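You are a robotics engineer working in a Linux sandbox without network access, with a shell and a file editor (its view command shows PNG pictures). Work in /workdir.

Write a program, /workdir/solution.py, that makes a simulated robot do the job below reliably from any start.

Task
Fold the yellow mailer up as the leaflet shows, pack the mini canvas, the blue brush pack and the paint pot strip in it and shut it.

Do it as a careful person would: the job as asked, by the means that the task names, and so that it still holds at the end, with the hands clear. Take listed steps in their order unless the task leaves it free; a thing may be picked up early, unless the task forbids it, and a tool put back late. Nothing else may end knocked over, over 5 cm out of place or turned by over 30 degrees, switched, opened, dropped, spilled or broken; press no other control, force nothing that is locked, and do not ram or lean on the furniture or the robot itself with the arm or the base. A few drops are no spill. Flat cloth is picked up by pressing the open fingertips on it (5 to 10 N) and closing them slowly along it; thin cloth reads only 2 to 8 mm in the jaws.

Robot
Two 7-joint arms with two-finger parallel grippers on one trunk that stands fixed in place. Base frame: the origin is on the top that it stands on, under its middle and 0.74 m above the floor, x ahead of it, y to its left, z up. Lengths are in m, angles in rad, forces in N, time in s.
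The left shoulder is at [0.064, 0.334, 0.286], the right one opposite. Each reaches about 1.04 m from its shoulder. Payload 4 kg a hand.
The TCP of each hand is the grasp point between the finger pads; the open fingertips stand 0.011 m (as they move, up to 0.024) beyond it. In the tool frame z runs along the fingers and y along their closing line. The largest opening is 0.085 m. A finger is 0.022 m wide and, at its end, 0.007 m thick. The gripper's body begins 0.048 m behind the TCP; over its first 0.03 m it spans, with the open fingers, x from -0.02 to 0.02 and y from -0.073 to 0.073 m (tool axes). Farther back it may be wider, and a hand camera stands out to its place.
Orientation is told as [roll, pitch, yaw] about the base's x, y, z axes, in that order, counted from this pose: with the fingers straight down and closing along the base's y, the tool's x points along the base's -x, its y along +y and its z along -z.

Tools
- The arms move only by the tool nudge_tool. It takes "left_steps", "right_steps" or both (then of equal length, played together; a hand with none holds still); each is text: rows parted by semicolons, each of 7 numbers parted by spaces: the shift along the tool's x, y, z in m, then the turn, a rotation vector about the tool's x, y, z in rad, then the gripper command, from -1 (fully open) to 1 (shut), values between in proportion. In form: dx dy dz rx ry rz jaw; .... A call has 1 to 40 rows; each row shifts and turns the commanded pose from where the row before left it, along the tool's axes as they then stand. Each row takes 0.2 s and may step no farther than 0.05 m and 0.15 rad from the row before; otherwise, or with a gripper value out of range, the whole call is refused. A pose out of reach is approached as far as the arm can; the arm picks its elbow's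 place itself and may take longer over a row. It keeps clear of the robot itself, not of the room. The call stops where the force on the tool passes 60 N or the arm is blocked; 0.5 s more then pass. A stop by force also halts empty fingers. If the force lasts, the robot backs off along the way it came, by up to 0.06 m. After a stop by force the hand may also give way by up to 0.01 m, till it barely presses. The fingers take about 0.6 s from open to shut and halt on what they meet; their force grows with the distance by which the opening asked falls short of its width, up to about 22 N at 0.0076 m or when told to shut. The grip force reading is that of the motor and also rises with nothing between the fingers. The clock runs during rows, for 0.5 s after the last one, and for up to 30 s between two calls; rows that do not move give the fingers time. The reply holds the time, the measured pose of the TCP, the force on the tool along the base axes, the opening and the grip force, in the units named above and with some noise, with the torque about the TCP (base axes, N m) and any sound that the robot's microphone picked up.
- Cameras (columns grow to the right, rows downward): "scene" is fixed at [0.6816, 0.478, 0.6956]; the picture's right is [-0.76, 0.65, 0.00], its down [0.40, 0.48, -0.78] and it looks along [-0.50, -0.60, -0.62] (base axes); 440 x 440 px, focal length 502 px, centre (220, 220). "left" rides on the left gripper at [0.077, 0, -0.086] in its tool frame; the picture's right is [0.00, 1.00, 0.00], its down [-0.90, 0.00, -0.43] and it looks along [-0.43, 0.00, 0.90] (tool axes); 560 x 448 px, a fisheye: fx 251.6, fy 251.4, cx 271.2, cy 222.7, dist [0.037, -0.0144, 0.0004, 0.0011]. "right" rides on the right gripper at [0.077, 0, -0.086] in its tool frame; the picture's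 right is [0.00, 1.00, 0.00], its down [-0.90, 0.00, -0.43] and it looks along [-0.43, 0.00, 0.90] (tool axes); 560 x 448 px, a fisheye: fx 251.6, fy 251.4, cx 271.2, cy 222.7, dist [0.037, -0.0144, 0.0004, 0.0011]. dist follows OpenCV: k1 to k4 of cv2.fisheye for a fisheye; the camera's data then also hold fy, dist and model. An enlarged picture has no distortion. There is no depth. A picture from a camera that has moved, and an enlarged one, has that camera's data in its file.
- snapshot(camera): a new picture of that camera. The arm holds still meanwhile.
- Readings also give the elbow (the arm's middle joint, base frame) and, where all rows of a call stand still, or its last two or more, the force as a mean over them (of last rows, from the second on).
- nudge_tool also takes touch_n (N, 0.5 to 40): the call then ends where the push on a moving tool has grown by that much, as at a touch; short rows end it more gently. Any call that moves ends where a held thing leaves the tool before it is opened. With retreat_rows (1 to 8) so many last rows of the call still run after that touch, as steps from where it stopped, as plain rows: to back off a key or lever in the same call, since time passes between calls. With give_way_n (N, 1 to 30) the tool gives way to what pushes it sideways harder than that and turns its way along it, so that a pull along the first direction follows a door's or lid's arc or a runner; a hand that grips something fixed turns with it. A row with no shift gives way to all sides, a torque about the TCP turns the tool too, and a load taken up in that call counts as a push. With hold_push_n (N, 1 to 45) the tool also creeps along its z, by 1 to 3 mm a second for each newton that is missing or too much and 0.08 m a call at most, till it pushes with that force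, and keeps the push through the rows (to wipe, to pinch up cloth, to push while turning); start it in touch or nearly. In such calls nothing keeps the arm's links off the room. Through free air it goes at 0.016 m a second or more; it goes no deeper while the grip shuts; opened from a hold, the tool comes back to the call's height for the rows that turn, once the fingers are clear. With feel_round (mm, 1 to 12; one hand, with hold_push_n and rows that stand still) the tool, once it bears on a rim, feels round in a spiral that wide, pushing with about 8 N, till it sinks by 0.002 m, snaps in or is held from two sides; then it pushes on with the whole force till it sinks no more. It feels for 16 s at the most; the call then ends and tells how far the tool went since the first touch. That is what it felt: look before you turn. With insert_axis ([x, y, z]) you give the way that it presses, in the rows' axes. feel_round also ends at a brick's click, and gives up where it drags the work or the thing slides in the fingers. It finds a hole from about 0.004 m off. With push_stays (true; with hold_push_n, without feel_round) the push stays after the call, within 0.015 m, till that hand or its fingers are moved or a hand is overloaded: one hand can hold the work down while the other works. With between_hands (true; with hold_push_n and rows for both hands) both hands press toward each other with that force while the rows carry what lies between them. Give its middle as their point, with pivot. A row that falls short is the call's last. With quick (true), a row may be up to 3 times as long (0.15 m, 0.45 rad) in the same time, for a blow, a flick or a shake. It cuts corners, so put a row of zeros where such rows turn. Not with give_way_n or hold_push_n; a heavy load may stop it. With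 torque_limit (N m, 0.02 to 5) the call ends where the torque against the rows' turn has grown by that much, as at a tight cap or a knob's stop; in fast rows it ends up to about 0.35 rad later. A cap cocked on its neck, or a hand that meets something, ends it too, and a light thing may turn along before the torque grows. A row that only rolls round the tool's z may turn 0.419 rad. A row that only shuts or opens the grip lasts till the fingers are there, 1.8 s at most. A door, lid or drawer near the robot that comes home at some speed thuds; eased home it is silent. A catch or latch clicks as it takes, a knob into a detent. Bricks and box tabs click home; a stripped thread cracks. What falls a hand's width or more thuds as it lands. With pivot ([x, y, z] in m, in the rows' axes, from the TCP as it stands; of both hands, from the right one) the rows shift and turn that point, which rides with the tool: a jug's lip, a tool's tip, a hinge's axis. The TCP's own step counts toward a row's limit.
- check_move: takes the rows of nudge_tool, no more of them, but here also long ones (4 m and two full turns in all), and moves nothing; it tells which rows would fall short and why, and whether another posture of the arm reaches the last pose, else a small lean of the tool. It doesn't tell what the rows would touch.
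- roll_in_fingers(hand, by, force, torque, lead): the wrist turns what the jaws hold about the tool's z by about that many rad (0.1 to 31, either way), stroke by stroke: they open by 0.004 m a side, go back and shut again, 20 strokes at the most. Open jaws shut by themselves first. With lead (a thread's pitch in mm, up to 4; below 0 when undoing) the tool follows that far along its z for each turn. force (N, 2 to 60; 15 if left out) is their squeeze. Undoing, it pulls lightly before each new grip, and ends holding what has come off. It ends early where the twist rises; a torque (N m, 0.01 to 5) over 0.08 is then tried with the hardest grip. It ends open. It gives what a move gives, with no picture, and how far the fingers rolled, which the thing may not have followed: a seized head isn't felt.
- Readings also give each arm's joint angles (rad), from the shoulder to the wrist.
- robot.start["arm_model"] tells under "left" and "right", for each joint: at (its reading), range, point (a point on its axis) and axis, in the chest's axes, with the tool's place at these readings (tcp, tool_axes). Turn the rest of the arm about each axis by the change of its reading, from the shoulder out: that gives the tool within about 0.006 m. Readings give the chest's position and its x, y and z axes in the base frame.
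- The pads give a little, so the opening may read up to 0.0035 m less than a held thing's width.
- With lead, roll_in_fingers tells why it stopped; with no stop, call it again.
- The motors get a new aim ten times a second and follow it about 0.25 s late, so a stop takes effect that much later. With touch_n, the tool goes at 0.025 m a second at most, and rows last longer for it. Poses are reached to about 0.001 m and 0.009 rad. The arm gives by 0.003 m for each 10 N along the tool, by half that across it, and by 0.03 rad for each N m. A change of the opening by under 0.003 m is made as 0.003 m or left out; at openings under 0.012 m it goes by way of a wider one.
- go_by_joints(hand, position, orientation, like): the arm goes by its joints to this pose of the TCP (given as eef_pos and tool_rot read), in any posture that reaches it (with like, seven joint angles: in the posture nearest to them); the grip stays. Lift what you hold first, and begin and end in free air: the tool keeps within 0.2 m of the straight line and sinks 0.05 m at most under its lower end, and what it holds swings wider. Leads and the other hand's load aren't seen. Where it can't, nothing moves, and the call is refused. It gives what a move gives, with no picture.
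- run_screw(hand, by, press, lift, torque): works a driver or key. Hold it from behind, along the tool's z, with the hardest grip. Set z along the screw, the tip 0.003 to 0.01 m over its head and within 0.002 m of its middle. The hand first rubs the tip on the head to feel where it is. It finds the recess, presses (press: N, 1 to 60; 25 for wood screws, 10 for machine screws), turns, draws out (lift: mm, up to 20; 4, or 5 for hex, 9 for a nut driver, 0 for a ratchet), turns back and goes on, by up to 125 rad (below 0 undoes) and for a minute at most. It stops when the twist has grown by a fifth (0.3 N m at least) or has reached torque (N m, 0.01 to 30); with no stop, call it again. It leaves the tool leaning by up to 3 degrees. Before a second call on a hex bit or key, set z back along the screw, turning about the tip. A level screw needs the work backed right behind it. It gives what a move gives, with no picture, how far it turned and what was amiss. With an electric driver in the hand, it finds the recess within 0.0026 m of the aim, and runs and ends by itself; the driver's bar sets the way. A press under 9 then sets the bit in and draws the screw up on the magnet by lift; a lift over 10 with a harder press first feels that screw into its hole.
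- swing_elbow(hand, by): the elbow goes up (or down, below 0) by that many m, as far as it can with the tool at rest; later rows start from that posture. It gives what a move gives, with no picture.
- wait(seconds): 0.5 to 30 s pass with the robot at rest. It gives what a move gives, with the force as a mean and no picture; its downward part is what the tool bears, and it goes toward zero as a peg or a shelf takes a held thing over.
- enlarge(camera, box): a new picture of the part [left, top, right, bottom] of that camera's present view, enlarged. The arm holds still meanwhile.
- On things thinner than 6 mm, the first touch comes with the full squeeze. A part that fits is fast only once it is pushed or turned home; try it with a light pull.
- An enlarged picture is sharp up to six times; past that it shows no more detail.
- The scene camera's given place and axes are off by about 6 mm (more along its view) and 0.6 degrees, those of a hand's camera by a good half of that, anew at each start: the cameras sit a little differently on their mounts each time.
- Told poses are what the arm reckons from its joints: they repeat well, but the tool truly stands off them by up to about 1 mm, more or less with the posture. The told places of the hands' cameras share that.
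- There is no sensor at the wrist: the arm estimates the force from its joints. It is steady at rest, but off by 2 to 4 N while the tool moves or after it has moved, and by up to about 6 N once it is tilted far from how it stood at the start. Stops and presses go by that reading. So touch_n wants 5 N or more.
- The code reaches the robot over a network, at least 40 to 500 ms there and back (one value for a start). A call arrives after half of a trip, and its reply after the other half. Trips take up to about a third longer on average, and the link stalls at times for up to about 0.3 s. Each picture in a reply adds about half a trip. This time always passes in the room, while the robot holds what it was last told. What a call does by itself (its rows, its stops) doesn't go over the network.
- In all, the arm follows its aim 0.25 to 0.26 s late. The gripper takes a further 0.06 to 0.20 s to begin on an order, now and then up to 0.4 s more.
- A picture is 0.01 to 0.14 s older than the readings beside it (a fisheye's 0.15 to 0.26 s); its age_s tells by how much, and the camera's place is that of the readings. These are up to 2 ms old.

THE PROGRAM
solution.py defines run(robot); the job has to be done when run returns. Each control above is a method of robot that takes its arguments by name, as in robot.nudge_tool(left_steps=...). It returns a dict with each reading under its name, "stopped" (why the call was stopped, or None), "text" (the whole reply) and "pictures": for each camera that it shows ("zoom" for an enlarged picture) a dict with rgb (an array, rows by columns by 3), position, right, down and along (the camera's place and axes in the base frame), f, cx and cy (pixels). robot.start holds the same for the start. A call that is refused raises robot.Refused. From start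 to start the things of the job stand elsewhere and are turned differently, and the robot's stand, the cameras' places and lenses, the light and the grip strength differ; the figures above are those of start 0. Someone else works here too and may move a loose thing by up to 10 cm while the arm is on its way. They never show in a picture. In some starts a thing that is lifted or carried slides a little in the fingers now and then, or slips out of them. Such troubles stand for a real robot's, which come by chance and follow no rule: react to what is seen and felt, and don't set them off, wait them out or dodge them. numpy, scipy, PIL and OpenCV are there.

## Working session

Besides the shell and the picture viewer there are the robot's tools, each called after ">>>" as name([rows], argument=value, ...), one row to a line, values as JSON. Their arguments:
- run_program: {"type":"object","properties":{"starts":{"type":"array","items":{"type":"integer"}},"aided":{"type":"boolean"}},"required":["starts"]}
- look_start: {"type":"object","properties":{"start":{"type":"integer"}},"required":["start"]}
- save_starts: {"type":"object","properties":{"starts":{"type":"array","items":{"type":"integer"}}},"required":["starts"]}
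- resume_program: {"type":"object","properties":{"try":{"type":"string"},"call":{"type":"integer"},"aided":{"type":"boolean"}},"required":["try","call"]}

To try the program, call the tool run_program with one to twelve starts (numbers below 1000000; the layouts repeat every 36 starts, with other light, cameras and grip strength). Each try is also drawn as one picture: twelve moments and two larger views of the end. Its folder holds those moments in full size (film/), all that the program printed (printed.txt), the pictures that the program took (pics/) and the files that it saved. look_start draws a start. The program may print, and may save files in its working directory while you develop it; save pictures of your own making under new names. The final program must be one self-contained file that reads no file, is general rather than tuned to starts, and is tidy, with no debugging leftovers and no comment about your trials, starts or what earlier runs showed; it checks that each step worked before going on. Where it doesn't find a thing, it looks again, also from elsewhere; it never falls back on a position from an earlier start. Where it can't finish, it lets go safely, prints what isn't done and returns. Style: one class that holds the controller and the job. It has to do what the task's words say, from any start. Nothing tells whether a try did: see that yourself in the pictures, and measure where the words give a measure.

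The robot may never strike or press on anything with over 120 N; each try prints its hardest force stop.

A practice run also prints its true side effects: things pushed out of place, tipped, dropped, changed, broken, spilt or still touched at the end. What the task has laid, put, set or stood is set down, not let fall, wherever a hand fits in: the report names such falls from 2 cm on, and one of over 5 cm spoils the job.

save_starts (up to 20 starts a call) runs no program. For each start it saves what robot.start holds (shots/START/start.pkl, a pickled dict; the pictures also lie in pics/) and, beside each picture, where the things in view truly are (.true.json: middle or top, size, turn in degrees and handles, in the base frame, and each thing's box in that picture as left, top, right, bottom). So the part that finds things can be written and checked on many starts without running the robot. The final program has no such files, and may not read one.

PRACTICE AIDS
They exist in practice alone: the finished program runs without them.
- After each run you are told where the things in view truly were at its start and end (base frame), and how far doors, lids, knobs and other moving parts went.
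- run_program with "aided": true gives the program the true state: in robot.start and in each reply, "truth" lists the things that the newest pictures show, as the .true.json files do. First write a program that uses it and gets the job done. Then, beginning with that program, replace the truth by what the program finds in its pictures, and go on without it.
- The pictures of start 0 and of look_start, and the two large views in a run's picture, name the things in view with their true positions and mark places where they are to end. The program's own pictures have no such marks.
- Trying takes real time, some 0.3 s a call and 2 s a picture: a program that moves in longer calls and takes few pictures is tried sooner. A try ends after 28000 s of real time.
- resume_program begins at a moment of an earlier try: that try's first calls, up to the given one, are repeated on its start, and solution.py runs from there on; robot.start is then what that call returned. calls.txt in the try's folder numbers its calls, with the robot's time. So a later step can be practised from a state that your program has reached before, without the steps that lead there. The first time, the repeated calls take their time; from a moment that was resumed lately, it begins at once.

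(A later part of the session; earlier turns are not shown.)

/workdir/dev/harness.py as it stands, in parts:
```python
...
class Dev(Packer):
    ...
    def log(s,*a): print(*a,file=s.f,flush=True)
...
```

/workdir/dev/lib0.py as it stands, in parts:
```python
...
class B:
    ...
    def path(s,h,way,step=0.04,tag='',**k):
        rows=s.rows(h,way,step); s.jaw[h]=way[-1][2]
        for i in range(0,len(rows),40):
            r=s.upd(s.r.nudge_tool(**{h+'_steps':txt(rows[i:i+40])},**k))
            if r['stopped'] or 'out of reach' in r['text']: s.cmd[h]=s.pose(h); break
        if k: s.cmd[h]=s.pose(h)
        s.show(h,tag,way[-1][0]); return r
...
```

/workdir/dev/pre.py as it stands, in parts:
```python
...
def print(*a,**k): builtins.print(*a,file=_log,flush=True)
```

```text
truly, parts that move: yellow mailer front wall turns from 90 (shut) to 0 (open) degrees: 0 at the start, 0 to 146.4 on the way, 89.3 at the end; yellow mailer right front ear turns from 90 (shut) to 0 (open) degrees: -0 at the start, -27.3 to 156.2 on the way, 89.7 at the end; yellow mailer left inner wall turns from 90 (shut) to 0 (open) degrees: 0 at the start, 0 to 109.5 on the way, 86.8 at the end; yellow mailer left front ear turns from 90 (shut) to 0 (open) degrees: -0 at the start, -27.3 to 156.5 on the way, 89.6 at the end; yellow mailer right outer wall turns from 90 (shut) to 0 (open) degrees: -0 at the start, -0 to 90.3 on the way, 89.7 at the end; yellow mailer left wall top turns from 90 (shut) to 0 (open) degrees: 0 at the start, 0 to 93.1 on the way, 92.6 at the end; yellow mailer right wall top turns from 90 (shut) to 0 (open) degrees: 0 at the start, 0 to 92.5 on the way, 91.1 at the end; yellow mailer right inner wall turns from 90 (shut) to 0 (open) degrees: 0 at the start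, 0 to 108.4 on the way, 88.4 at the end

start 188: the program ran to its end; ended at 810 s after 440 calls; force stops 0; side effects: none; picture: runs/068_start188/film.png
truly, at the start (base frame, m): yellow mailer middle [0.345, -0.198, 0.002], turned 94.0 degrees; mini canvas middle [0.012, 0.147, 0.008], turned 63.0 degrees; yellow mailer inside top [0.341, -0.198, 0.003], turned 94.0 degrees; blue brush pack middle [0.234, -0.572, 0.008], turned 86.0 degrees; paint pot strip middle [0.278, 0.128, 0.009], turned -149.0 degrees; yellow mailer right front ear middle [0.436, -0.062, 0.002], turned to -0.0 degrees (shut 90.0, open 0.0); yellow mailer front wall middle [0.446, -0.19, 0.002], turned to 0.0 degrees (shut 90.0, open 0.0); yellow mailer right outer wall middle [0.335, -0.057, 0.002], turned to -0.0 degrees (shut 90.0, open 0.0); yellow mailer right wall top middle [0.332, -0.016, 0.002], turned to 0.0 degrees (shut 90.0, open 0.0); yellow mailer right inner wall middle [0.329, 0.024, 0.002], turned to 0.0 degrees (shut 90.0, open 0.0); yellow mailer left inner wall middle [0.361, -0.419, 0.002], turned to 0.0 degrees (shut 90.0, open 0.0); yellow mailer left wall top middle [0.358, -0.379, 0.002], turned to 0.0 degrees (shut 90.0, open 0.0); yellow mailer left front ear middle [0.454, -0.319, 0.002], turned to -0.0 degrees (shut 90.0, open 0.0); yellow mailer left outer wall middle [0.355, -0.338, 0.002], turned to -0.0 degrees (shut 90.0, open 0.0); yellow mailer right back ear middle [0.236, -0.076, 0.002], turned to 0.0 degrees (shut 90.0, open 0.0); yellow mailer left back ear middle [0.254, -0.333, 0.002], turned to 0.0 degrees (shut 90.0, open 0.0)
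truly, at the end (base frame, m): yellow mailer middle [0.289, -0.241, 0.002], turned 88.0 degrees; yellow mailer right wall top middle [0.293, -0.141, 0.077], turned to 88.0 degrees (shut 90.0, open 0.0); yellow mailer left wall top middle [0.286, -0.341, 0.076], turned to 92.4 degrees (shut 90.0, open 0.0); yellow mailer left front ear middle [0.321, -0.342, 0.038], turned to 89.6 degrees (shut 90.0, open 0.0); yellow mailer right outer wall middle [0.293, -0.137, 0.039], turned to 89.7 degrees (shut 90.0, open 0.0); yellow mailer right lid wing middle [0.291, -0.152, 0.046], turned to 96.8 degrees (shut 90.0, open 0.0); yellow mailer right inner wall middle [0.293, -0.144, 0.04], turned to 91.5 degrees (shut 90.0, open 0.0); yellow mailer left outer wall middle [0.286, -0.344, 0.039], turned to 89.7 degrees (shut 90.0, open 0.0); yellow mailer left lid wing middle [0.285, -0.329, 0.046], turned to 97.0 degrees (shut 90.0, open 0.0); yellow mailer left inner wall middle [0.286, -0.337, 0.039], turned to 87.1 degrees (shut 90.0, open 0.0); yellow mailer lid middle [0.289, -0.241, 0.074], turned to 91.1 degrees (shut 90.0, open 0.0); yellow mailer front wall middle [0.354, -0.243, 0.039], turned to 89.4 degrees (shut 90.0, open 0.0); yellow mailer tuck flap middle [0.351, -0.243, 0.038], turned to 88.5 degrees (shut 90.0, open 0.0); yellow mailer back wall middle [0.226, -0.239, 0.039], turned to 91.0 degrees (shut 90.0, open 0.0)
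truly, parts that move: yellow mailer right front ear turns from 90 (shut) to 0 (open) degrees: -0 at the start, -27.4 to 156.1 on the way, 89.7 at the end; yellow mailer front wall turns from 90 (shut) to 0 (open) degrees: 0 at the start, 0 to 146.5 on the way, 89.4 at the end; yellow mailer right outer wall turns from 90 (shut) to 0 (open) degrees: -0 at the start, -0 to 90.3 on the way, 89.7 at the end; yellow mailer right wall top turns from 90 (shut) to 0 (open) degrees: 0 at the start, 0 to 88.8 on the way, 88 at the end; yellow mailer right inner wall turns from 90 (shut) to 0 (open) degrees: 0 at the start, 0 to 109.4 on the way, 91.5 at the end; yellow mailer left inner wall turns from 90 (shut) to 0 (open) degrees: 0 at the start, 0 to 109.7 on the way, 87.1 at the end; yellow mailer left wall top turns from 90 (shut) to 0 (open) degrees: 0 at the start, 0 to 93.8 on the way, 92.4 at the end; yellow mailer left front ear turns from 90 (shut) to 0 (open) degrees: -0 at the start, -27.4 to 156.3 on the way, 89.6 at the end

start 190: the program ran to its end; ended at 884 s after 459 calls; force stops 0; side effects: none; picture: runs/068_start190/film.png
truly, at the start (base frame, m): yellow mailer middle [0.194, -0.247, 0.002], turned 87.0 degrees; mini canvas middle [0.101, 0.191, 0.008], turned 57.0 degrees; yellow mailer inside top [0.19, -0.246, 0.003], turned 87.0 degrees; blue brush pack middle [0.266, -0.667, 0.008], turned 23.0 degrees; paint pot strip middle [0.351, 0.039, 0.009], turned 76.0 degrees; yellow mailer right front ear middle [0.301, -0.123, 0.002], turned to -0.0 degrees (shut 90.0, open 0.0); yellow mailer left front ear middle [0.286, -0.381, 0.002], turned to -0.0 degrees (shut 90.0, open 0.0); yellow mailer left inner wall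 middle [0.181, -0.468, 0.002], turned to 0.0 degrees (shut 90.0, open 0.0); yellow mailer front wall middle [0.295, -0.252, 0.002], turned to 0.0 degrees (shut 90.0, open 0.0); yellow mailer right wall top middle [0.204, -0.065, 0.002], turned to 0.0 degrees (shut 90.0, open 0.0); yellow mailer right inner wall middle [0.206, -0.025, 0.002], turned to 0.0 degrees (shut 90.0, open 0.0); yellow mailer right outer wall middle [0.201, -0.106, 0.002], turned to -0.0 degrees (shut 90.0, open 0.0); yellow mailer left wall top middle [0.183, -0.428, 0.002], turned to 0.0 degrees (shut 90.0, open 0.0); yellow mailer left outer wall middle [0.186, -0.387, 0.002], turned to -0.0 degrees (shut 90.0, open 0.0)
truly, at the end (base frame, m): yellow mailer middle [0.306, -0.239, 0.002], turned 91.0 degrees; yellow mailer right wall top middle [0.305, -0.139, 0.077], turned to 90.0 degrees (shut 90.0, open 0.0); yellow mailer left wall top middle [0.307, -0.34, 0.077], turned to 90.2 degrees (shut 90.0, open 0.0); yellow mailer right outer wall middle [0.305, -0.136, 0.039], turned to 89.6 degrees (shut 90.0, open 0.0); yellow mailer left outer wall middle [0.307, -0.343, 0.039], turned to 89.6 degrees (shut 90.0, open 0.0); yellow mailer right lid wing middle [0.304, -0.151, 0.046], turned to 96.8 degrees (shut 90.0, open 0.0); yellow mailer right inner wall middle [0.305, -0.143, 0.04], turned to 89.5 degrees (shut 90.0, open 0.0); yellow mailer left lid wing middle [0.305, -0.328, 0.046], turned to 96.9 degrees (shut 90.0, open 0.0); yellow mailer left inner wall middle [0.306, -0.336, 0.04], turned to 89.3 degrees (shut 90.0, open 0.0); yellow mailer lid middle [0.305, -0.239, 0.074], turned to 91.2 degrees (shut 90.0, open 0.0); yellow mailer front wall middle [0.37, -0.239, 0.039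], turned to 89.4 degrees (shut 90.0, open 0.0); yellow mailer tuck flap middle [0.367, -0.239, 0.038], turned to 88.5 degrees (shut 90.0, open 0.0); yellow mailer back wall middle [0.242, -0.24, 0.039], turned to 90.9 degrees (shut 90.0, open 0.0)
truly, parts that move: yellow mailer right front ear turns from 90 (shut) to 0 (open) degrees: -0 at the start, -25.4 to 155.9 on the way, 89.7 at the end; yellow mailer left front ear turns from 90 (shut) to 0 (open) degrees: -0 at the start, -25.4 to 156.3 on the way, 89.6 at the end; yellow mailer left inner wall turns from 90 (shut) to 0 (open) degrees: 0 at the start, 0 to 110.5 on the way, 89.3 at the end; yellow mailer front wall turns from 90 (shut) to 0 (open) degrees: 0 at the start, 0 to 145.8 on the way, 89.4 at the end; yellow mailer right wall top turns from 90 (shut) to 0 (open) degrees: 0 at the start, -0.1 to 90.3 on the way, 90 at the end; yellow mailer right inner wall turns from 90 (shut) to 0 (open) degrees: 0 at the start, 0 to 109.8 on the way, 89.5 at the end; yellow mailer right outer wall turns from 90 (shut) to 0 (open) degrees: -0 at the start, -0 to 90.3 on the way, 89.6 at the end; yellow mailer left wall top turns from 90 (shut) to 0 (open) degrees: 0 at the start, 0 to 92.2 on the way, 90.2 at the end

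start 191: the program ran to its end; ended at 869 s after 478 calls; force stops 0; side effects: none; picture: runs/068_start191/film.png
truly, at the start (base frame, m): yellow mailer middle [0.224, -0.177, 0.002], turned 76.0 degrees; yellow mailer inside top [0.22, -0.176, 0.003], turned 76.0 degrees; blue brush pack middle [0.22, -0.547, 0.008], turned -84.0 degrees; paint pot strip middle [0.282, 0.199, 0.009], turned 174.0 degrees; yellow mailer right front ear middle [0.352, -0.076, 0.002], turned to -0.0 degrees (shut 90.0, open 0.0); yellow mailer left front ear middle [0.291, -0.326, 0.002], turned to -0.0 degrees (shut 90.0, open 0.0); yellow mailer right inner wall middle [0.277, 0.039, 0.002], turned to 0.0 degrees (shut 90.0, open 0.0); yellow mailer right wall top middle [0.267, 0.0, 0.002], turned to 0.0 degrees (shut 90.0, open 0.0); yellow mailer front wall middle [0.323, -0.201, 0.002], turned to 0.0 degrees (shut 90.0, open 0.0); yellow mailer right outer wall middle [0.257, -0.04, 0.002], turned to -0.0 degrees (shut 90.0, open 0.0); yellow mailer left inner wall middle [0.172, -0.393, 0.002], turned to 0.0 degrees (shut 90.0, open 0.0); yellow mailer left wall top middle [0.181, -0.354, 0.002], turned to 0.0 degrees (shut 90.0, open 0.0)
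truly, at the end (base frame, m): yellow mailer right wall top middle [0.284, -0.14, 0.077], turned to 90.9 degrees (shut 90.0, open 0.0); yellow mailer left wall top middle [0.289, -0.34, 0.077], turned to 88.6 degrees (shut 90.0, open 0.0); yellow mailer right outer wall middle [0.284, -0.137, 0.039], turned to 89.6 degrees (shut 90.0, open 0.0); yellow mailer left outer wall middle [0.289, -0.344, 0.039], turned to 89.6 degrees (shut 90.0, open 0.0); yellow mailer right lid wing middle [0.283, -0.151, 0.046], turned to 95.1 degrees (shut 90.0, open 0.0); yellow mailer right inner wall middle [0.284, -0.144, 0.039], turned to 88.6 degrees (shut 90.0, open 0.0); yellow mailer left inner wall middle [0.289, -0.337, 0.04], turned to 90.8 degrees (shut 90.0, open 0.0); yellow mailer left lid wing middle [0.287, -0.328, 0.046], turned to 98.7 degrees (shut 90.0, open 0.0); yellow mailer lid middle [0.286, -0.24, 0.074], turned to 91.2 degrees (shut 90.0, open 0.0); yellow mailer front wall middle [0.351, -0.239, 0.039], turned to 89.4 degrees (shut 90.0, open 0.0); yellow mailer tuck flap middle [0.348, -0.239, 0.038], turned to 88.4 degrees (shut 90.0, open 0.0); yellow mailer back wall middle [0.223, -0.242, 0.039], turned to 90.9 degrees (shut 90.0, open 0.0)
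truly, parts that move: yellow mailer right front ear turns from 90 (shut) to 0 (open) degrees: -0 at the start, -26.9 to 155.6 on the way, 89.6 at the end; yellow mailer left front ear turns from 90 (shut) to 0 (open) degrees: -0 at the start, -26.9 to 156.4 on the way, 89.6 at the end; yellow mailer right inner wall turns from 90 (shut) to 0 (open) degrees: 0 at the start, 0 to 110.2 on the way, 88.6 at the end; yellow mailer right wall top turns from 90 (shut) to 0 (open) degrees: 0 at the start, 0 to 92.3 on the way, 90.9 at the end; yellow mailer front wall turns from 90 (shut) to 0 (open) degrees: 0 at the start, 0 to 146.3 on the way, 89.4 at the end; yellow mailer right outer wall turns from 90 (shut) to 0 (open) degrees: -0 at the start, -0 to 90.4 on the way, 89.6 at the end; yellow mailer left inner wall turns from 90 (shut) to 0 (open) degrees: 0 at the start, 0 to 123.1 on the way, 90.8 at the end; yellow mailer left wall top turns from 90 (shut) to 0 (open) degrees: 0 at the start, 0 to 90.3 on the way, 88.6 at the end

start 192: the program ran to its end; ended at 860 s after 475 calls; force stops 0; side effects: none; picture: runs/068_start192/film.png
truly, at the start (base frame, m): yellow mailer middle [0.16, -0.142, 0.002], turned 64.0 degrees; mini canvas middle [0.262, 0.252, 0.008], turned 4.0 degrees; yellow mailer inside top [0.157, -0.14, 0.003], turned 64.0 degrees; blue brush pack middle [0.138, -0.543, 0.008], turned -34.0 degrees; paint pot strip middle [0.171, 0.253, 0.009], turned -93.0 degrees; yellow mailer left front ear middle [0.194, -0.301, 0.002], turned to -0.0 degrees (shut 90.0, open 0.0); yellow mailer right front ear middle [0.307, -0.07, 0.002], turned to -0.0 degrees (shut 90.0, open 0.0); yellow mailer front wall middle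 [0.251, -0.186, 0.002], turned to 0.0 degrees (shut 90.0, open 0.0); yellow mailer right inner wall middle [0.258, 0.058, 0.002], turned to 0.0 degrees (shut 90.0, open 0.0); yellow mailer right wall top middle [0.24, 0.022, 0.002], turned to 0.0 degrees (shut 90.0, open 0.0); yellow mailer right outer wall middle [0.222, -0.015, 0.002], turned to -0.0 degrees (shut 90.0, open 0.0); yellow mailer left outer wall middle [0.098, -0.268, 0.002], turned to -0.0 degrees (shut 90.0, open 0.0); yellow mailer left wall top middle [0.08, -0.305, 0.002], turned to 0.0 degrees (shut 90.0, open 0.0)
truly, at the end (base frame, m): yellow mailer left wall top middle [0.286, -0.34, 0.077], turned to 88.2 degrees (shut 90.0, open 0.0); yellow mailer right wall top middle [0.283, -0.14, 0.077], turned to 90.6 degrees (shut 90.0, open 0.0); yellow mailer left outer wall middle [0.286, -0.343, 0.039], turned to 89.6 degrees (shut 90.0, open 0.0); yellow mailer right outer wall middle [0.283, -0.136, 0.039], turned to 89.6 degrees (shut 90.0, open 0.0); yellow mailer left lid wing middle [0.285, -0.328, 0.046], turned to 97.2 degrees (shut 90.0, open 0.0); yellow mailer left inner wall middle [0.286, -0.336, 0.04], turned to 91.3 degrees (shut 90.0, open 0.0); yellow mailer right lid wing middle [0.282, -0.151, 0.046], turned to 96.3 degrees (shut 90.0, open 0.0); yellow mailer right inner wall middle [0.283, -0.143, 0.039], turned to 88.8 degrees (shut 90.0, open 0.0); yellow mailer lid middle [0.284, -0.24, 0.074], turned to 91.2 degrees (shut 90.0, open 0.0); yellow mailer front wall middle [0.349, -0.239, 0.039], turned to 89.4 degrees (shut 90.0, open 0.0); yellow mailer back wall middle [0.221, -0.241, 0.039], turned to 91.0 degrees (shut 90.0, open 0.0)
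truly, parts that move: yellow mailer left front ear turns from 90 (shut) to 0 (open) degrees: -0 at the start, -27.9 to 156.1 on the way, 89.6 at the end; yellow mailer right front ear turns from 90 (shut) to 0 (open) degrees: -0 at the start, -27.9 to 156.4 on the way, 89.7 at the end; yellow mailer front wall turns from 90 (shut) to 0 (open) degrees: 0 at the start, 0 to 147.1 on the way, 89.4 at the end; yellow mailer right inner wall turns from 90 (shut) to 0 (open) degrees: 0 at the start, 0 to 108.6 on the way, 88.8 at the end; yellow mailer right wall top turns from 90 (shut) to 0 (open) degrees: 0 at the start, -0.1 to 91 on the way, 90.6 at the end; yellow mailer right outer wall turns from 90 (shut) to 0 (open) degrees: -0 at the start, -0 to 90.5 on the way, 89.6 at the end; yellow mailer left outer wall turns from 90 (shut) to 0 (open) degrees: -0 at the start, -0 to 90.4 on the way, 89.6 at the end; yellow mailer left wall top turns from 90 (shut) to 0 (open) degrees: 0 at the start, 0 to 89.9 on the way, 88.2 at the end

start 193: the program ran to its end; ended at 1154 s after 539 calls; force stops 0; side effects: none; picture: runs/068_start193/film.png
truly, at the start (base frame, m): yellow mailer middle [0.205, 0.135, 0.002], turned -58.0 degrees; mini canvas middle [0.241, -0.249, 0.008], turned 165.0 degrees; yellow mailer inside top [0.209, 0.137, 0.003], turned -58.0 degrees; blue brush pack middle [0.041, 0.644, 0.008], turned 139.0 degrees; paint pot strip middle [0.122, -0.157, 0.009], turned -125.0 degrees; leaflet middle [0.403, 0.598, 0.133], turned -96.0 degrees; yellow mailer right back ear middle [0.359, 0.079, 0.002], turned to 0.0 degrees (shut 90.0, open 0.0); yellow mailer right wall top middle [0.302, -0.019, 0.002], turned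 to 0.0 degrees (shut 90.0, open 0.0); yellow mailer right outer wall middle [0.28, 0.015, 0.002], turned to -0.0 degrees (shut 90.0, open 0.0); yellow mailer right inner wall middle [0.323, -0.054, 0.002], turned to 0.0 degrees (shut 90.0, open 0.0); yellow mailer right lid wing middle [0.44, 0.14, 0.002], turned to 0.0 degrees (shut 90.0, open 0.0); yellow mailer back wall middle [0.292, 0.189, 0.002], turned to -0.0 degrees (shut 90.0, open 0.0); yellow mailer right front ear middle [0.189, -0.028, 0.002], turned to -0.0 degrees (shut 90.0, open 0.0); yellow mailer lid middle [0.376, 0.242, 0.002], turned to -0.0 degrees (shut 90.0, open 0.0); yellow mailer tuck flap middle [0.458, 0.293, 0.002], turned to -0.0 degrees (shut 90.0, open 0.0); yellow mailer left lid wing middle [0.312, 0.344, 0.002], turned to 0.0 degrees (shut 90.0, open 0.0)
truly, at the end (base frame, m): yellow mailer middle [0.296, -0.24, 0.002], turned 87.0 degrees; yellow mailer right wall top middle [0.301, -0.14, 0.077], turned to 88.3 degrees (shut 90.0, open 0.0); yellow mailer left wall top middle [0.292, -0.341, 0.077], turned to 89.0 degrees (shut 90.0, open 0.0); leaflet middle [0.463, -0.77, 0.133], turned -90.0 degrees; yellow mailer right outer wall middle [0.301, -0.137, 0.039], turned to 89.6 degrees (shut 90.0, open 0.0); yellow mailer right inner wall middle [0.301, -0.144, 0.04], turned to 91.1 degrees (shut 90.0, open 0.0); yellow mailer right lid wing middle [0.299, -0.153, 0.046], turned to 98.7 degrees (shut 90.0, open 0.0); yellow mailer left outer wall middle [0.292, -0.344, 0.039], turned to 89.6 degrees (shut 90.0, open 0.0); yellow mailer left inner wall middle [0.292, -0.337, 0.04], turned to 90.4 degrees (shut 90.0, open 0.0); yellow mailer left lid wing middle [0.291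, -0.328, 0.046], turned to 98.5 degrees (shut 90.0, open 0.0); yellow mailer lid middle [0.296, -0.24, 0.074], turned to 91.2 degrees (shut 90.0, open 0.0); yellow mailer front wall middle [0.361, -0.243, 0.039], turned to 89.4 degrees (shut 90.0, open 0.0); canvas ledge middle [0.144, -0.685, 0.011], turned -180.0 degrees; yellow mailer back wall middle [0.233, -0.238, 0.039], turned to 90.9 degrees (shut 90.0, open 0.0); easel head rail middle [0.144, -0.76, 0.007], turned 0.0 degrees
truly, parts that move: yellow mailer right back ear turns from 90 (shut) to 0 (open) degrees: 0 at the start, 0 to 165.1 on the way, 89.6 at the end; yellow mailer right wall top turns from 90 (shut) to 0 (open) degrees: 0 at the start, 0 to 89.3 on the way, 88.3 at the end; yellow mailer right outer wall turns from 90 (shut) to 0 (open) degrees: -0 at the start, -0 to 90.3 on the way, 89.6 at the end; yellow mailer right inner wall turns from 90 (shut) to 0 (open) degrees: 0 at the start, 0 to 109.6 on the way, 91.1 at the end; yellow mailer right lid wing turns from 90 (shut) to 0 (open) degrees: 0 at the start, 0 to 170.3 on the way, 98.7 at the end; yellow mailer back wall turns from 90 (shut) to 0 (open) degrees: -0 at the start, -0.2 to 90.9 on the way, 90.9 at the end; yellow mailer right front ear turns from 90 (shut) to 0 (open) degrees: -0 at the start, -27.3 to 156.8 on the way, 89.7 at the end; yellow mailer lid turns from 90 (shut) to 0 (open) degrees: -0 at the start, -54.3 to 91.2 on the way, 91.2 at the end

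start 194: the program ran to its end; ended at 1067 s after 504 calls; force stops 0; side effects: none; picture: runs/068_start194/film.png
truly, at the start (base frame, m): yellow mailer middle [0.24, -0.033, 0.002], turned -65.0 degrees; mini canvas middle [0.186, -0.299, 0.008], turned 80.0 degrees; yellow mailer inside top [0.243, -0.031, 0.003], turned -65.0 degrees; blue brush pack middle [0.17, 0.425, 0.008], turned 23.0 degrees; paint pot strip middle [0.027, -0.161, 0.009], turned 86.0 degrees; yellow mailer right inner wall middle [0.335, -0.234, 0.002], turned to 0.0 degrees (shut 90.0, open 0.0); yellow mailer tuck flap middle [0.509, 0.094, 0.002], turned to -0.0 degrees (shut 90.0, open 0.0); yellow mailer lid middle [0.422, 0.053, 0.002], turned to -0.0 degrees (shut 90.0, open 0.0); yellow mailer left lid wing middle [0.371, 0.162, 0.002], turned to 0.0 degrees (shut 90.0, open 0.0); yellow mailer right wall top middle [0.317, -0.197, 0.002], turned to 0.0 degrees (shut 90.0, open 0.0); yellow mailer right back ear middle [0.385, -0.107, 0.002], turned to 0.0 degrees (shut 90.0, open 0.0); yellow mailer right outer wall middle [0.3, -0.16, 0.002], turned to -0.0 degrees (shut 90.0, open 0.0); yellow mailer back wall middle [0.332, 0.011, 0.002], turned to -0.0 degrees (shut 90.0, open 0.0); yellow mailer right lid wing middle [0.473, -0.055, 0.002], turned to 0.0 degrees (shut 90.0, open 0.0); yellow mailer left back ear middle [0.275, 0.126, 0.002], turned to 0.0 degrees (shut 90.0, open 0.0); yellow mailer right front ear middle [0.204, -0.192, 0.002], turned to -0.0 degrees (shut 90.0, open 0.0)
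truly, at the end (base frame, m): yellow mailer right wall top middle [0.295, -0.141, 0.077], turned to 89.8 degrees (shut 90.0, open 0.0); yellow mailer left wall top middle [0.294, -0.341, 0.077], turned to 88.9 degrees (shut 90.0, open 0.0); yellow mailer right outer wall middle [0.295, -0.138, 0.039], turned to 89.6 degrees (shut 90.0, open 0.0); yellow mailer left outer wall middle [0.294, -0.345, 0.039], turned to 89.6 degrees (shut 90.0, open 0.0); yellow mailer right inner wall middle [0.295, -0.145, 0.04], turned to 89.7 degrees (shut 90.0, open 0.0); yellow mailer right lid wing middle [0.294, -0.153, 0.046], turned to 99.0 degrees (shut 90.0, open 0.0); yellow mailer left lid wing middle [0.293, -0.329, 0.046], turned to 97.7 degrees (shut 90.0, open 0.0); yellow mailer left inner wall middle [0.294, -0.337, 0.04], turned to 90.5 degrees (shut 90.0, open 0.0); yellow mailer left back ear middle [0.259, -0.341, 0.037], turned to 89.6 degrees (shut 90.0, open 0.0); yellow mailer lid middle [0.294, -0.241, 0.074], turned to 91.2 degrees (shut 90.0, open 0.0); yellow mailer front wall middle [0.359, -0.241, 0.039], turned to 89.4 degrees (shut 90.0, open 0.0); leaflet middle [0.463, -0.87, 0.133], turned -90.0 degrees; yellow mailer back wall middle [0.231, -0.241, 0.039], turned to 90.9 degrees (shut 90.0, open 0.0)
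truly, parts that move: yellow mailer right inner wall turns from 90 (shut) to 0 (open) degrees: 0 at the start, 0 to 105.9 on the way, 89.7 at the end; yellow mailer tuck flap turns from 90 (shut) to 0 (open) degrees: -0 at the start, -0.5 to 110.9 on the way, 88.5 at the end; yellow mailer lid turns from 90 (shut) to 0 (open) degrees: -0 at the start, -53.7 to 91.2 on the way, 91.2 at the end; yellow mailer left lid wing turns from 90 (shut) to 0 (open) degrees: 0 at the start, 0 to 169.5 on the way, 97.7 at the end; yellow mailer right wall top turns from 90 (shut) to 0 (open) degrees: 0 at the start, -0.1 to 90.2 on the way, 89.8 at the end; yellow mailer right back ear turns from 90 (shut) to 0 (open) degrees: 0 at the start, 0 to 164.4 on the way, 89.6 at the end; yellow mailer right outer wall turns from 90 (shut) to 0 (open) degrees: -0 at the start, -0 to 90.3 on the way, 89.6 at the end; yellow mailer back wall turns from 90 (shut) to 0 (open) degrees: -0 at the start, -0.6 to 91 on the way, 90.9 at the end

start 195: the program ran to its end; ended at 1167 s after 533 calls; force stops 0; side effects: none; picture: runs/068_start195/film.png
truly, at the start (base frame, m): yellow mailer middle [0.202, 0.144, 0.002], turned -83.0 degrees; mini canvas middle [0.257, -0.2, 0.008], turned -127.0 degrees; yellow mailer inside top [0.206, 0.145, 0.003], turned -83.0 degrees; blue brush pack middle [0.241, 0.53, 0.008], turned -34.0 degrees; paint pot strip middle [0.096, -0.164, 0.009], turned -74.0 degrees; yellow mailer right lid wing middle [0.417, 0.051, 0.002], turned to 0.0 degrees (shut 90.0, open 0.0); yellow mailer right back ear middle [0.318, 0.029, 0.002], turned to 0.0 degrees (shut 90.0, open 0.0); yellow mailer right wall top middle [0.225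, -0.036, 0.002], turned to 0.0 degrees (shut 90.0, open 0.0); yellow mailer right outer wall middle [0.22, 0.004, 0.002], turned to -0.0 degrees (shut 90.0, open 0.0); yellow mailer right inner wall middle [0.23, -0.076, 0.002], turned to 0.0 degrees (shut 90.0, open 0.0); yellow mailer lid middle [0.402, 0.17, 0.002], turned to -0.0 degrees (shut 90.0, open 0.0); leaflet middle [0.469, 0.588, 0.133], turned -91.0 degrees; yellow mailer back wall middle [0.303, 0.157, 0.002], turned to -0.0 degrees (shut 90.0, open 0.0); yellow mailer tuck flap middle [0.497, 0.182, 0.002], turned to -0.0 degrees (shut 90.0, open 0.0); yellow mailer right front ear middle [0.119, 0.004, 0.002], turned to -0.0 degrees (shut 90.0, open 0.0); yellow mailer left lid wing middle [0.387, 0.289, 0.002], turned to 0.0 degrees (shut 90.0, open 0.0)
truly, at the end (base frame, m): yellow mailer middle [0.298, -0.238, 0.002], turned 89.0 degrees; yellow mailer right wall top middle [0.299, -0.138, 0.077], turned to 90.7 degrees (shut 90.0, open 0.0); yellow mailer left wall top middle [0.296, -0.338, 0.077], turned to 90.3 degrees (shut 90.0, open 0.0); leaflet middle [0.463, -0.77, 0.133], turned -90.0 degrees; yellow mailer right outer wall middle [0.299, -0.135, 0.039], turned to 89.7 degrees (shut 90.0, open 0.0); yellow mailer right lid wing middle [0.298, -0.15, 0.046], turned to 97.0 degrees (shut 90.0, open 0.0); yellow mailer right inner wall middle [0.299, -0.142, 0.039], turned to 88.8 degrees (shut 90.0, open 0.0); yellow mailer left outer wall middle [0.296, -0.342, 0.039], turned to 89.6 degrees (shut 90.0, open 0.0); yellow mailer left inner wall middle [0.297, -0.335, 0.04], turned to 89.1 degrees (shut 90.0, open 0.0); yellow mailer left lid wing middle [0.295, -0.326, 0.046],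 turned to 98.3 degrees (shut 90.0, open 0.0); yellow mailer lid middle [0.298, -0.238, 0.074], turned to 91.2 degrees (shut 90.0, open 0.0); yellow mailer front wall middle [0.362, -0.239, 0.039], turned to 89.5 degrees (shut 90.0, open 0.0); canvas ledge middle [0.144, -0.685, 0.011], turned -180.0 degrees; yellow mailer back wall middle [0.235, -0.237, 0.039], turned to 90.9 degrees (shut 90.0, open 0.0); easel head rail middle [0.144, -0.76, 0.007], turned 0.0 degrees
truly, parts that move: yellow mailer right lid wing turns from 90 (shut) to 0 (open) degrees: 0 at the start, 0 to 171.7 on the way, 97 at the end; yellow mailer right back ear turns from 90 (shut) to 0 (open) degrees: 0 at the start, 0 to 163.5 on the way, 89.6 at the end; yellow mailer right wall top turns from 90 (shut) to 0 (open) degrees: 0 at the start, -0.1 to 91.1 on the way, 90.7 at the end; yellow mailer right outer wall turns from 90 (shut) to 0 (open) degrees: -0 at the start, -0 to 92.5 on the way, 89.7 at the end; yellow mailer right inner wall turns from 90 (shut) to 0 (open) degrees: 0 at the start, -0.1 to 107.9 on the way, 88.8 at the end; yellow mailer lid turns from 90 (shut) to 0 (open) degrees: -0 at the start, -54.5 to 91.3 on the way, 91.2 at the end; yellow mailer back wall turns from 90 (shut) to 0 (open) degrees: -0 at the start, -0.4 to 90.9 on the way, 90.9 at the end; yellow mailer tuck flap turns from 90 (shut) to 0 (open) degrees: -0 at the start, -0.2 to 111.7 on the way, 88.4 at the end

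start 196: the program ran to its end; ended at 882 s after 490 calls; force stops 0; side effects: none; picture: runs/068_start196/film.png
truly, at the start (base frame, m): yellow mailer middle [0.281, -0.274, 0.002], turned 65.0 degrees; mini canvas middle [0.209, 0.064, 0.008], turned 8.0 degrees; yellow mailer inside top [0.277, -0.272, 0.003], turned 65.0 degrees; blue brush pack middle [0.274, -0.678, 0.008], turned -42.0 degrees; paint pot strip middle [0.365, 0.2, 0.009], turned 38.0 degrees; yellow mailer left front ear middle [0.318, -0.433, 0.002], turned to -0.0 degrees (shut 90.0, open 0.0); yellow mailer front wall middle [0.373, -0.316, 0.002], turned to 0.0 degrees (shut 90.0, open 0.0); yellow mailer right inner wall middle [0.373, -0.072, 0.002], turned to 0.0 degrees (shut 90.0, open 0.0); yellow mailer right wall top middle [0.357, -0.108, 0.002], turned to 0.0 degrees (shut 90.0, open 0.0); yellow mailer right front ear middle [0.426, -0.198, 0.002], turned to -0.0 degrees (shut 90.0, open 0.0); yellow mailer left outer wall middle [0.222, -0.402, 0.002], turned to -0.0 degrees (shut 90.0, open 0.0); yellow mailer right outer wall middle [0.34, -0.145, 0.002], turned to -0.0 degrees (shut 90.0, open 0.0); yellow mailer left wall top middle [0.205, -0.439, 0.002], turned to 0.0 degrees (shut 90.0, open 0.0); yellow mailer left inner wall middle [0.188, -0.475, 0.002], turned to 0.0 degrees (shut 90.0, open 0.0); yellow mailer right back ear middle [0.243, -0.115, 0.002], turned to 0.0 degrees (shut 90.0, open 0.0)
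truly, at the end (base frame, m): yellow mailer middle [0.295, -0.24, 0.002], turned 90.0 degrees; yellow mailer right wall top middle [0.294, -0.139, 0.076], turned to 91.0 degrees (shut 90.0, open 0.0); yellow mailer left wall top middle [0.296, -0.34, 0.076], turned to 92.5 degrees (shut 90.0, open 0.0); yellow mailer right outer wall middle [0.294, -0.136, 0.039], turned to 89.6 degrees (shut 90.0, open 0.0); yellow mailer left outer wall middle [0.296, -0.343, 0.039], turned to 89.7 degrees (shut 90.0, open 0.0); yellow mailer right lid wing middle [0.293, -0.151, 0.046], turned to 97.9 degrees (shut 90.0, open 0.0); yellow mailer right inner wall middle [0.294, -0.143, 0.039], turned to 88.5 degrees (shut 90.0, open 0.0); yellow mailer left lid wing middle [0.294, -0.328, 0.046], turned to 97.4 degrees (shut 90.0, open 0.0); yellow mailer left inner wall middle [0.296, -0.336, 0.039], turned to 87.0 degrees (shut 90.0, open 0.0); yellow mailer lid middle [0.295, -0.24, 0.074], turned to 91.3 degrees (shut 90.0, open 0.0); yellow mailer front wall middle [0.359, -0.239, 0.039], turned to 89.5 degrees (shut 90.0, open 0.0); yellow mailer tuck flap middle [0.356, -0.239, 0.038], turned to 88.4 degrees (shut 90.0, open 0.0); yellow mailer back wall middle [0.232, -0.24, 0.039], turned to 90.8 degrees (shut 90.0, open 0.0)
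truly, parts that move: yellow mailer left front ear turns from 90 (shut) to 0 (open) degrees: -0 at the start, -27.8 to 154.5 on the way, 89.6 at the end; yellow mailer front wall turns from 90 (shut) to 0 (open) degrees: 0 at the start, 0 to 146.6 on the way, 89.5 at the end; yellow mailer right inner wall turns from 90 (shut) to 0 (open) degrees: 0 at the start, 0 to 110.4 on the way, 88.5 at the end; yellow mailer right wall top turns from 90 (shut) to 0 (open) degrees: 0 at the start, 0 to 91.4 on the way, 91 at the end; yellow mailer right front ear turns from 90 (shut) to 0 (open) degrees: -0 at the start, -27.8 to 155.2 on the way, 89.6 at the end; yellow mailer left outer wall turns from 90 (shut) to 0 (open) degrees: -0 at the start, -0 to 90.3 on the way, 89.7 at the end; yellow mailer right outer wall turns from 90 (shut) to 0 (open) degrees: -0 at the start, -0 to 91.4 on the way, 89.6 at the end; yellow mailer left wall top turns from 90 (shut) to 0 (open) degrees: 0 at the start, 0 to 94.1 on the way, 92.5 at the end

start 204: the program ran to its end; ended at 1041 s after 524 calls; force stops 0; side effects: none; picture: runs/068_start204/film.png
truly, at the start (base frame, m): yellow mailer middle [0.192, -0.088, 0.002], turned 67.0 degrees; mini canvas middle [-0.003, 0.204, 0.008], turned -159.0 degrees; yellow mailer inside top [0.188, -0.086, 0.003], turned 67.0 degrees; blue brush pack middle [0.301, -0.429, 0.008], turned -155.0 degrees; paint pot strip middle [0.248, 0.214, 0.009], turned 128.0 degrees; yellow mailer right front ear middle [0.335, -0.008, 0.002], turned to -0.0 degrees (shut 90.0, open 0.0); yellow mailer right inner wall middle [0.279, 0.117, 0.002], turned to 0.0 degrees (shut 90.0, open 0.0); yellow mailer right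 wall top middle [0.263, 0.08, 0.002], turned to 0.0 degrees (shut 90.0, open 0.0); yellow mailer right outer wall middle [0.247, 0.042, 0.002], turned to -0.0 degrees (shut 90.0, open 0.0); yellow mailer front wall middle [0.285, -0.127, 0.002], turned to 0.0 degrees (shut 90.0, open 0.0); yellow mailer right back ear middle [0.15, 0.07, 0.002], turned to 0.0 degrees (shut 90.0, open 0.0); yellow mailer left front ear middle [0.234, -0.246, 0.002], turned to -0.0 degrees (shut 90.0, open 0.0); yellow mailer back wall middle [0.099, -0.048, 0.002], turned to -0.0 degrees (shut 90.0, open 0.0)
truly, at the end (base frame, m): yellow mailer middle [0.295, -0.24, 0.002], turned 90.0 degrees; yellow mailer right wall top middle [0.295, -0.139, 0.077], turned to 90.9 degrees (shut 90.0, open 0.0); yellow mailer left wall top middle [0.294, -0.34, 0.076], turned to 91.0 degrees (shut 90.0, open 0.0); yellow mailer right outer wall middle [0.295, -0.136, 0.039], turned to 89.6 degrees (shut 90.0, open 0.0); yellow mailer left outer wall middle [0.294, -0.343, 0.039], turned to 89.6 degrees (shut 90.0, open 0.0); yellow mailer right inner wall middle [0.295, -0.143, 0.039], turned to 88.6 degrees (shut 90.0, open 0.0); yellow mailer right lid wing middle [0.294, -0.152, 0.046], turned to 99.0 degrees (shut 90.0, open 0.0); yellow mailer left lid wing middle [0.293, -0.328, 0.046], turned to 98.0 degrees (shut 90.0, open 0.0); yellow mailer left inner wall middle [0.294, -0.336, 0.039], turned to 88.5 degrees (shut 90.0, open 0.0); yellow mailer lid middle [0.294, -0.24, 0.074], turned to 91.1 degrees (shut 90.0, open 0.0); yellow mailer front wall middle [0.359, -0.24, 0.039], turned to 89.3 degrees (shut 90.0, open 0.0); yellow mailer tuck flap middle [0.356, -0.24, 0.038], turned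 to 88.6 degrees (shut 90.0, open 0.0); yellow mailer back wall middle [0.231, -0.239, 0.039], turned to 91.0 degrees (shut 90.0, open 0.0)
truly, parts that move: yellow mailer right front ear turns from 90 (shut) to 0 (open) degrees: -0 at the start, -27.1 to 156.2 on the way, 89.6 at the end; yellow mailer right inner wall turns from 90 (shut) to 0 (open) degrees: 0 at the start, 0 to 109.1 on the way, 88.6 at the end; yellow mailer right wall top turns from 90 (shut) to 0 (open) degrees: 0 at the start, 0 to 92.1 on the way, 90.9 at the end; yellow mailer right outer wall turns from 90 (shut) to 0 (open) degrees: -0 at the start, -0 to 90.3 on the way, 89.6 at the end; yellow mailer front wall turns from 90 (shut) to 0 (open) degrees: 0 at the start, 0 to 146.4 on the way, 89.3 at the end; yellow mailer right back ear turns from 90 (shut) to 0 (open) degrees: 0 at the start, 0 to 164.1 on the way, 89.6 at the end; yellow mailer left front ear turns from 90 (shut) to 0 (open) degrees: -0 at the start, -27.1 to 155.7 on the way, 89.6 at the end; yellow mailer back wall turns from 90 (shut) to 0 (open) degrees: -0 at the start, -0 to 91 on the way, 91 at the end
```

```bash
cd /workdir; bash dev/s.sh 068 30 | grep -v "CHOSE" | cut -c1-160; python dev/moved.py 068; cat > dev/fin.py <<'E'
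import sys; sys.path.insert(0,'/workdir/dev')
from harness import *
for d in sorted(glob.glob('/workdir/runs/%s*'%sys.argv[1])):
    L=open(d+'/log.txt').read(); o=d.split('/')[-1]
    box=re.findall(r'box\((-?\d+), (-?\d+), (-?\d+)',L)
    for n in ('canvas','brush','pot'):
        v=re.findall(n+r'\[(.*?)\]',L); o+=' %s[%s]'%(n,v[-1] if v else None)
    print(o,box[-1:] ,re.findall(r'MEASURE lid (\d+)',L),re.findall('PRINT.*',L))
E
python dev/fin.py 068
```

```text
== /workdir/runs/068_start184
510 DONE
510 real 1631
== /workdir/runs/068_start185
29 FIND paint pot strip 1.05 [  50. -166.  221.] [  8. -13.   8.]
425 838 put_in<pack L tip[326 -17 326] e[56 -7 160] F[1 3 2] w0.0 STOP stopped in row 35 (left hand): the held thing left the tool; the commanded pose is now th
575 DONE
575 real 1842
== /workdir/runs/068_start187
351 710 pick<pack R tip[361 244 16] e[2 -2 8] F[0 0 -1] w57.2 STOP stopped in row 5 (right hand): the force on the tool changed by as much as was asked; the com
463 DONE
463 real 1618
== /workdir/runs/068_start188
33 FIND blue brush pack 1.02 [ 236. -555.   86.] [ 2. 17. -0.]
54 FIND blue brush pack 1.01 [ 232. -559.   84.] [-2. 13. -2.]
84 FIND blue brush pack 1.02 [ 236. -553.   86.] [ 2. 19. -0.]
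263 500 roll_side<lock_side L tip[98 1 29] e[-6 1 2] F[3 1 2] w15.6 STOP stopped in row 36 (left hand): the held thing left the tool; the commanded pose is now 
440 DONE
440 real 1518
== /workdir/runs/068_start190
395 FIT measure<measure<shut 296 [ 2.2  3.7 -0.2]
459 DONE
459 real 1537
== /workdir/runs/068_start191
327 603 pick<pack R tip[-308 76 15] e[1 0 7] F[1 1 3] w64.1 STOP stopped in row 5 (right hand): the force on the tool changed by as much as was asked; the comma
363 FIT put_in<pack 268 [3.3 0.1 0.4]
478 DONE
478 real 1517
== /workdir/runs/068_start192
35 FIND blue brush pack 1.01 [ 157. -513.  323.] [19. 30. -3.]
75 FIND blue brush pack 1.01 [ 155. -513.  324.] [17. 30. -2.]
475 DONE
475 real 1547
== /workdir/runs/068_start193
56 FIND mini canvas 1.13 [220. 570. 270.] [  0. -11.   0.]
78 FIND mini canvas 1.03 [222. 560. 273.] [  2. -21.   3.]
290 631 overbend<fold_front_ear L tip[109 -30 55] e[50 26 6] F[2 0 -2] w4.0 STOP stopped in row 17 (left hand): the held thing left the tool; the commanded pose
485 FIT approach<hold_tuck<shut 349 [-3.   0.4 -0.2] rwt 92/88
492 FIT approach<fold_wing<shut 281 [-3.3  1.3 -0.3] rwt 92/88
529 FIT measure<measure<shut 205 [-3.2  0.1 -0.2] rwt 92/88 lwt 92/89
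539 DONE
539 real 1875
== /workdir/runs/068_start194
494 FIT measure<measure<shut 168 [-1.3 -3.  -0.1] lwt 92/89
504 DONE
504 real 1727
== /workdir/runs/068_start195
66 211 put_aside<clear L tip[309 -141 178] e[861 -291 -148] F[1 1 0] w0.0 STOP stopped in row 4 (left hand): the held thing left the tool; the commanded pose is
284 658 overbend<fold_front_ear L tip[66 -43 51] e[-34 -16 -3] F[0 -2 0] w4.0 STOP stopped in row 4 (left hand): the held thing left the tool; the commanded pos
305 FIT measure<measure<fold_tray 279 [-3.5  0.5 -0.2] rbe 86/90
352 FIT approach<roll_side<lock_side 178 [-3.   1.   0.3] fw 84/87
487 FIT approach<fold_wing<shut 376 [-4.1  0.5  0.4]
496 FIT measure<measure<shut 366 [-4.1  0.7  0.4]
500 FIT approach<hold_rim<shut 336 [-4.   0.4  0.3]
513 FIT approach<tuck_in<shut 259 [-3.4  0.2  0. ] tf 53/56 rlw 94/97
524 FIT measure<measure<shut 206 [-3.9 -0.4  0.1]
533 DONE
533 real 1861
== /workdir/runs/068_start196
179 356 overbend<fold_front_ear R tip[-143 -60 48] e[-84 -8 -1] F[-1 1 -3] w4.0 STOP stopped in row 4 (right hand): the held thing left the tool; the commanded 
232 440 overbend<fold_front_ear L tip[143 -61 49] e[85 -9 0] F[-1 -4 -1] w3.6 STOP stopped in row 4 (left hand): the held thing left the tool; the commanded pos
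235 454 overbend<fold_front_ear L tip[89 -26 52] e[-11 -1 0] F[0 -1 0] w4.0 STOP stopped in row 10 (left hand): the held thing left the tool; the commanded pose
314 FIT approach<roll_side<lock_side 323 [-1.6 -0.7  0.7] fw 78/88
490 DONE
490 real 1555
== /workdir/runs/068_start204
373 FIND blue brush pack 1.08 [ 235. -463.  316.] [-45.  43.   1.]
378 FIND blue brush pack 1.06 [ 237. -463.  313.] [-43.  43.  -2.]
493 974 crease_tuck<shut R tip[-25 130 195] e[0 -9 37] F[-3 -1 3] w3.3 STOP stopped in row 8 (left hand): the held thing left the tool; the commanded pose is no
524 DONE
524 real 1775
068_start184 []
068_start185 []
068_start187 []
068_start188 []
068_start190 []
068_start191 []
068_start192 []
068_start193 []
068_start194 ['336 leaflet [0.393 0.513 0.133]->[0.396 0.511 0.133]']
068_start195 []
068_start196 []
068_start204 []
068_start184 canvas[299 -237 11 -1 0] brush[298 -236 27 90 0] pot[297 -237 44 90 0] [('297', '-239', '90')] ['91', '91'] []
068_start185 canvas[294 -239 11 0 0] brush[296 -240 27 -90 0] pot[299 -239 44 -90 0] [('294', '-238', '90')] ['91', '91'] []
068_start187 canvas[299 -240 11 -180 0] brush[299 -237 27 -90 0] pot[297 -240 44 -89 0] [('296', '-241', '90')] ['90', '92'] []
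068_start188 canvas[290 -239 11 -1 0] brush[293 -241 27 -91 0] pot[291 -237 44 -90 0] [('289', '-241', '88')] ['89', '92'] []
068_start190 canvas[306 -238 11 1 0] brush[307 -240 27 91 0] pot[307 -238 44 91 0] [('306', '-239', '91')] ['92', '91'] []
068_start191 canvas[289 -238 11 2 0] brush[288 -236 27 92 0] pot[288 -238 44 -89 0] [('286', '-240', '91')] ['91', '91'] []
068_start192 canvas[288 -237 11 0 0] brush[288 -235 27 91 0] pot[286 -237 44 91 0] [('285', '-240', '91')] ['91', '92'] []
068_start193 canvas[300 -240 11 178 0] brush[298 -240 27 -92 0] pot[298 -242 44 -93 0] [('296', '-240', '87')] ['90', '90'] []
068_start194 canvas[297 -239 11 0 0] brush[297 -240 27 -90 0] pot[300 -240 44 90 0] [('294', '-241', '90')] ['89', '88'] []
068_start195 canvas[302 -240 11 -1 0] brush[303 -237 27 -91 0] pot[301 -238 44 -91 0] [('298', '-238', '89')] ['90', '90'] []
068_start196 canvas[297 -240 11 0 0] brush[296 -238 27 91 0] pot[298 -237 44 -89 0] [('295', '-240', '90')] ['92', '91'] []
068_start204 canvas[294 -239 11 0 0] brush[297 -241 27 -91 0] pot[295 -239 44 90 0] [('295', '-240', '90')] ['89', '92'] []
```

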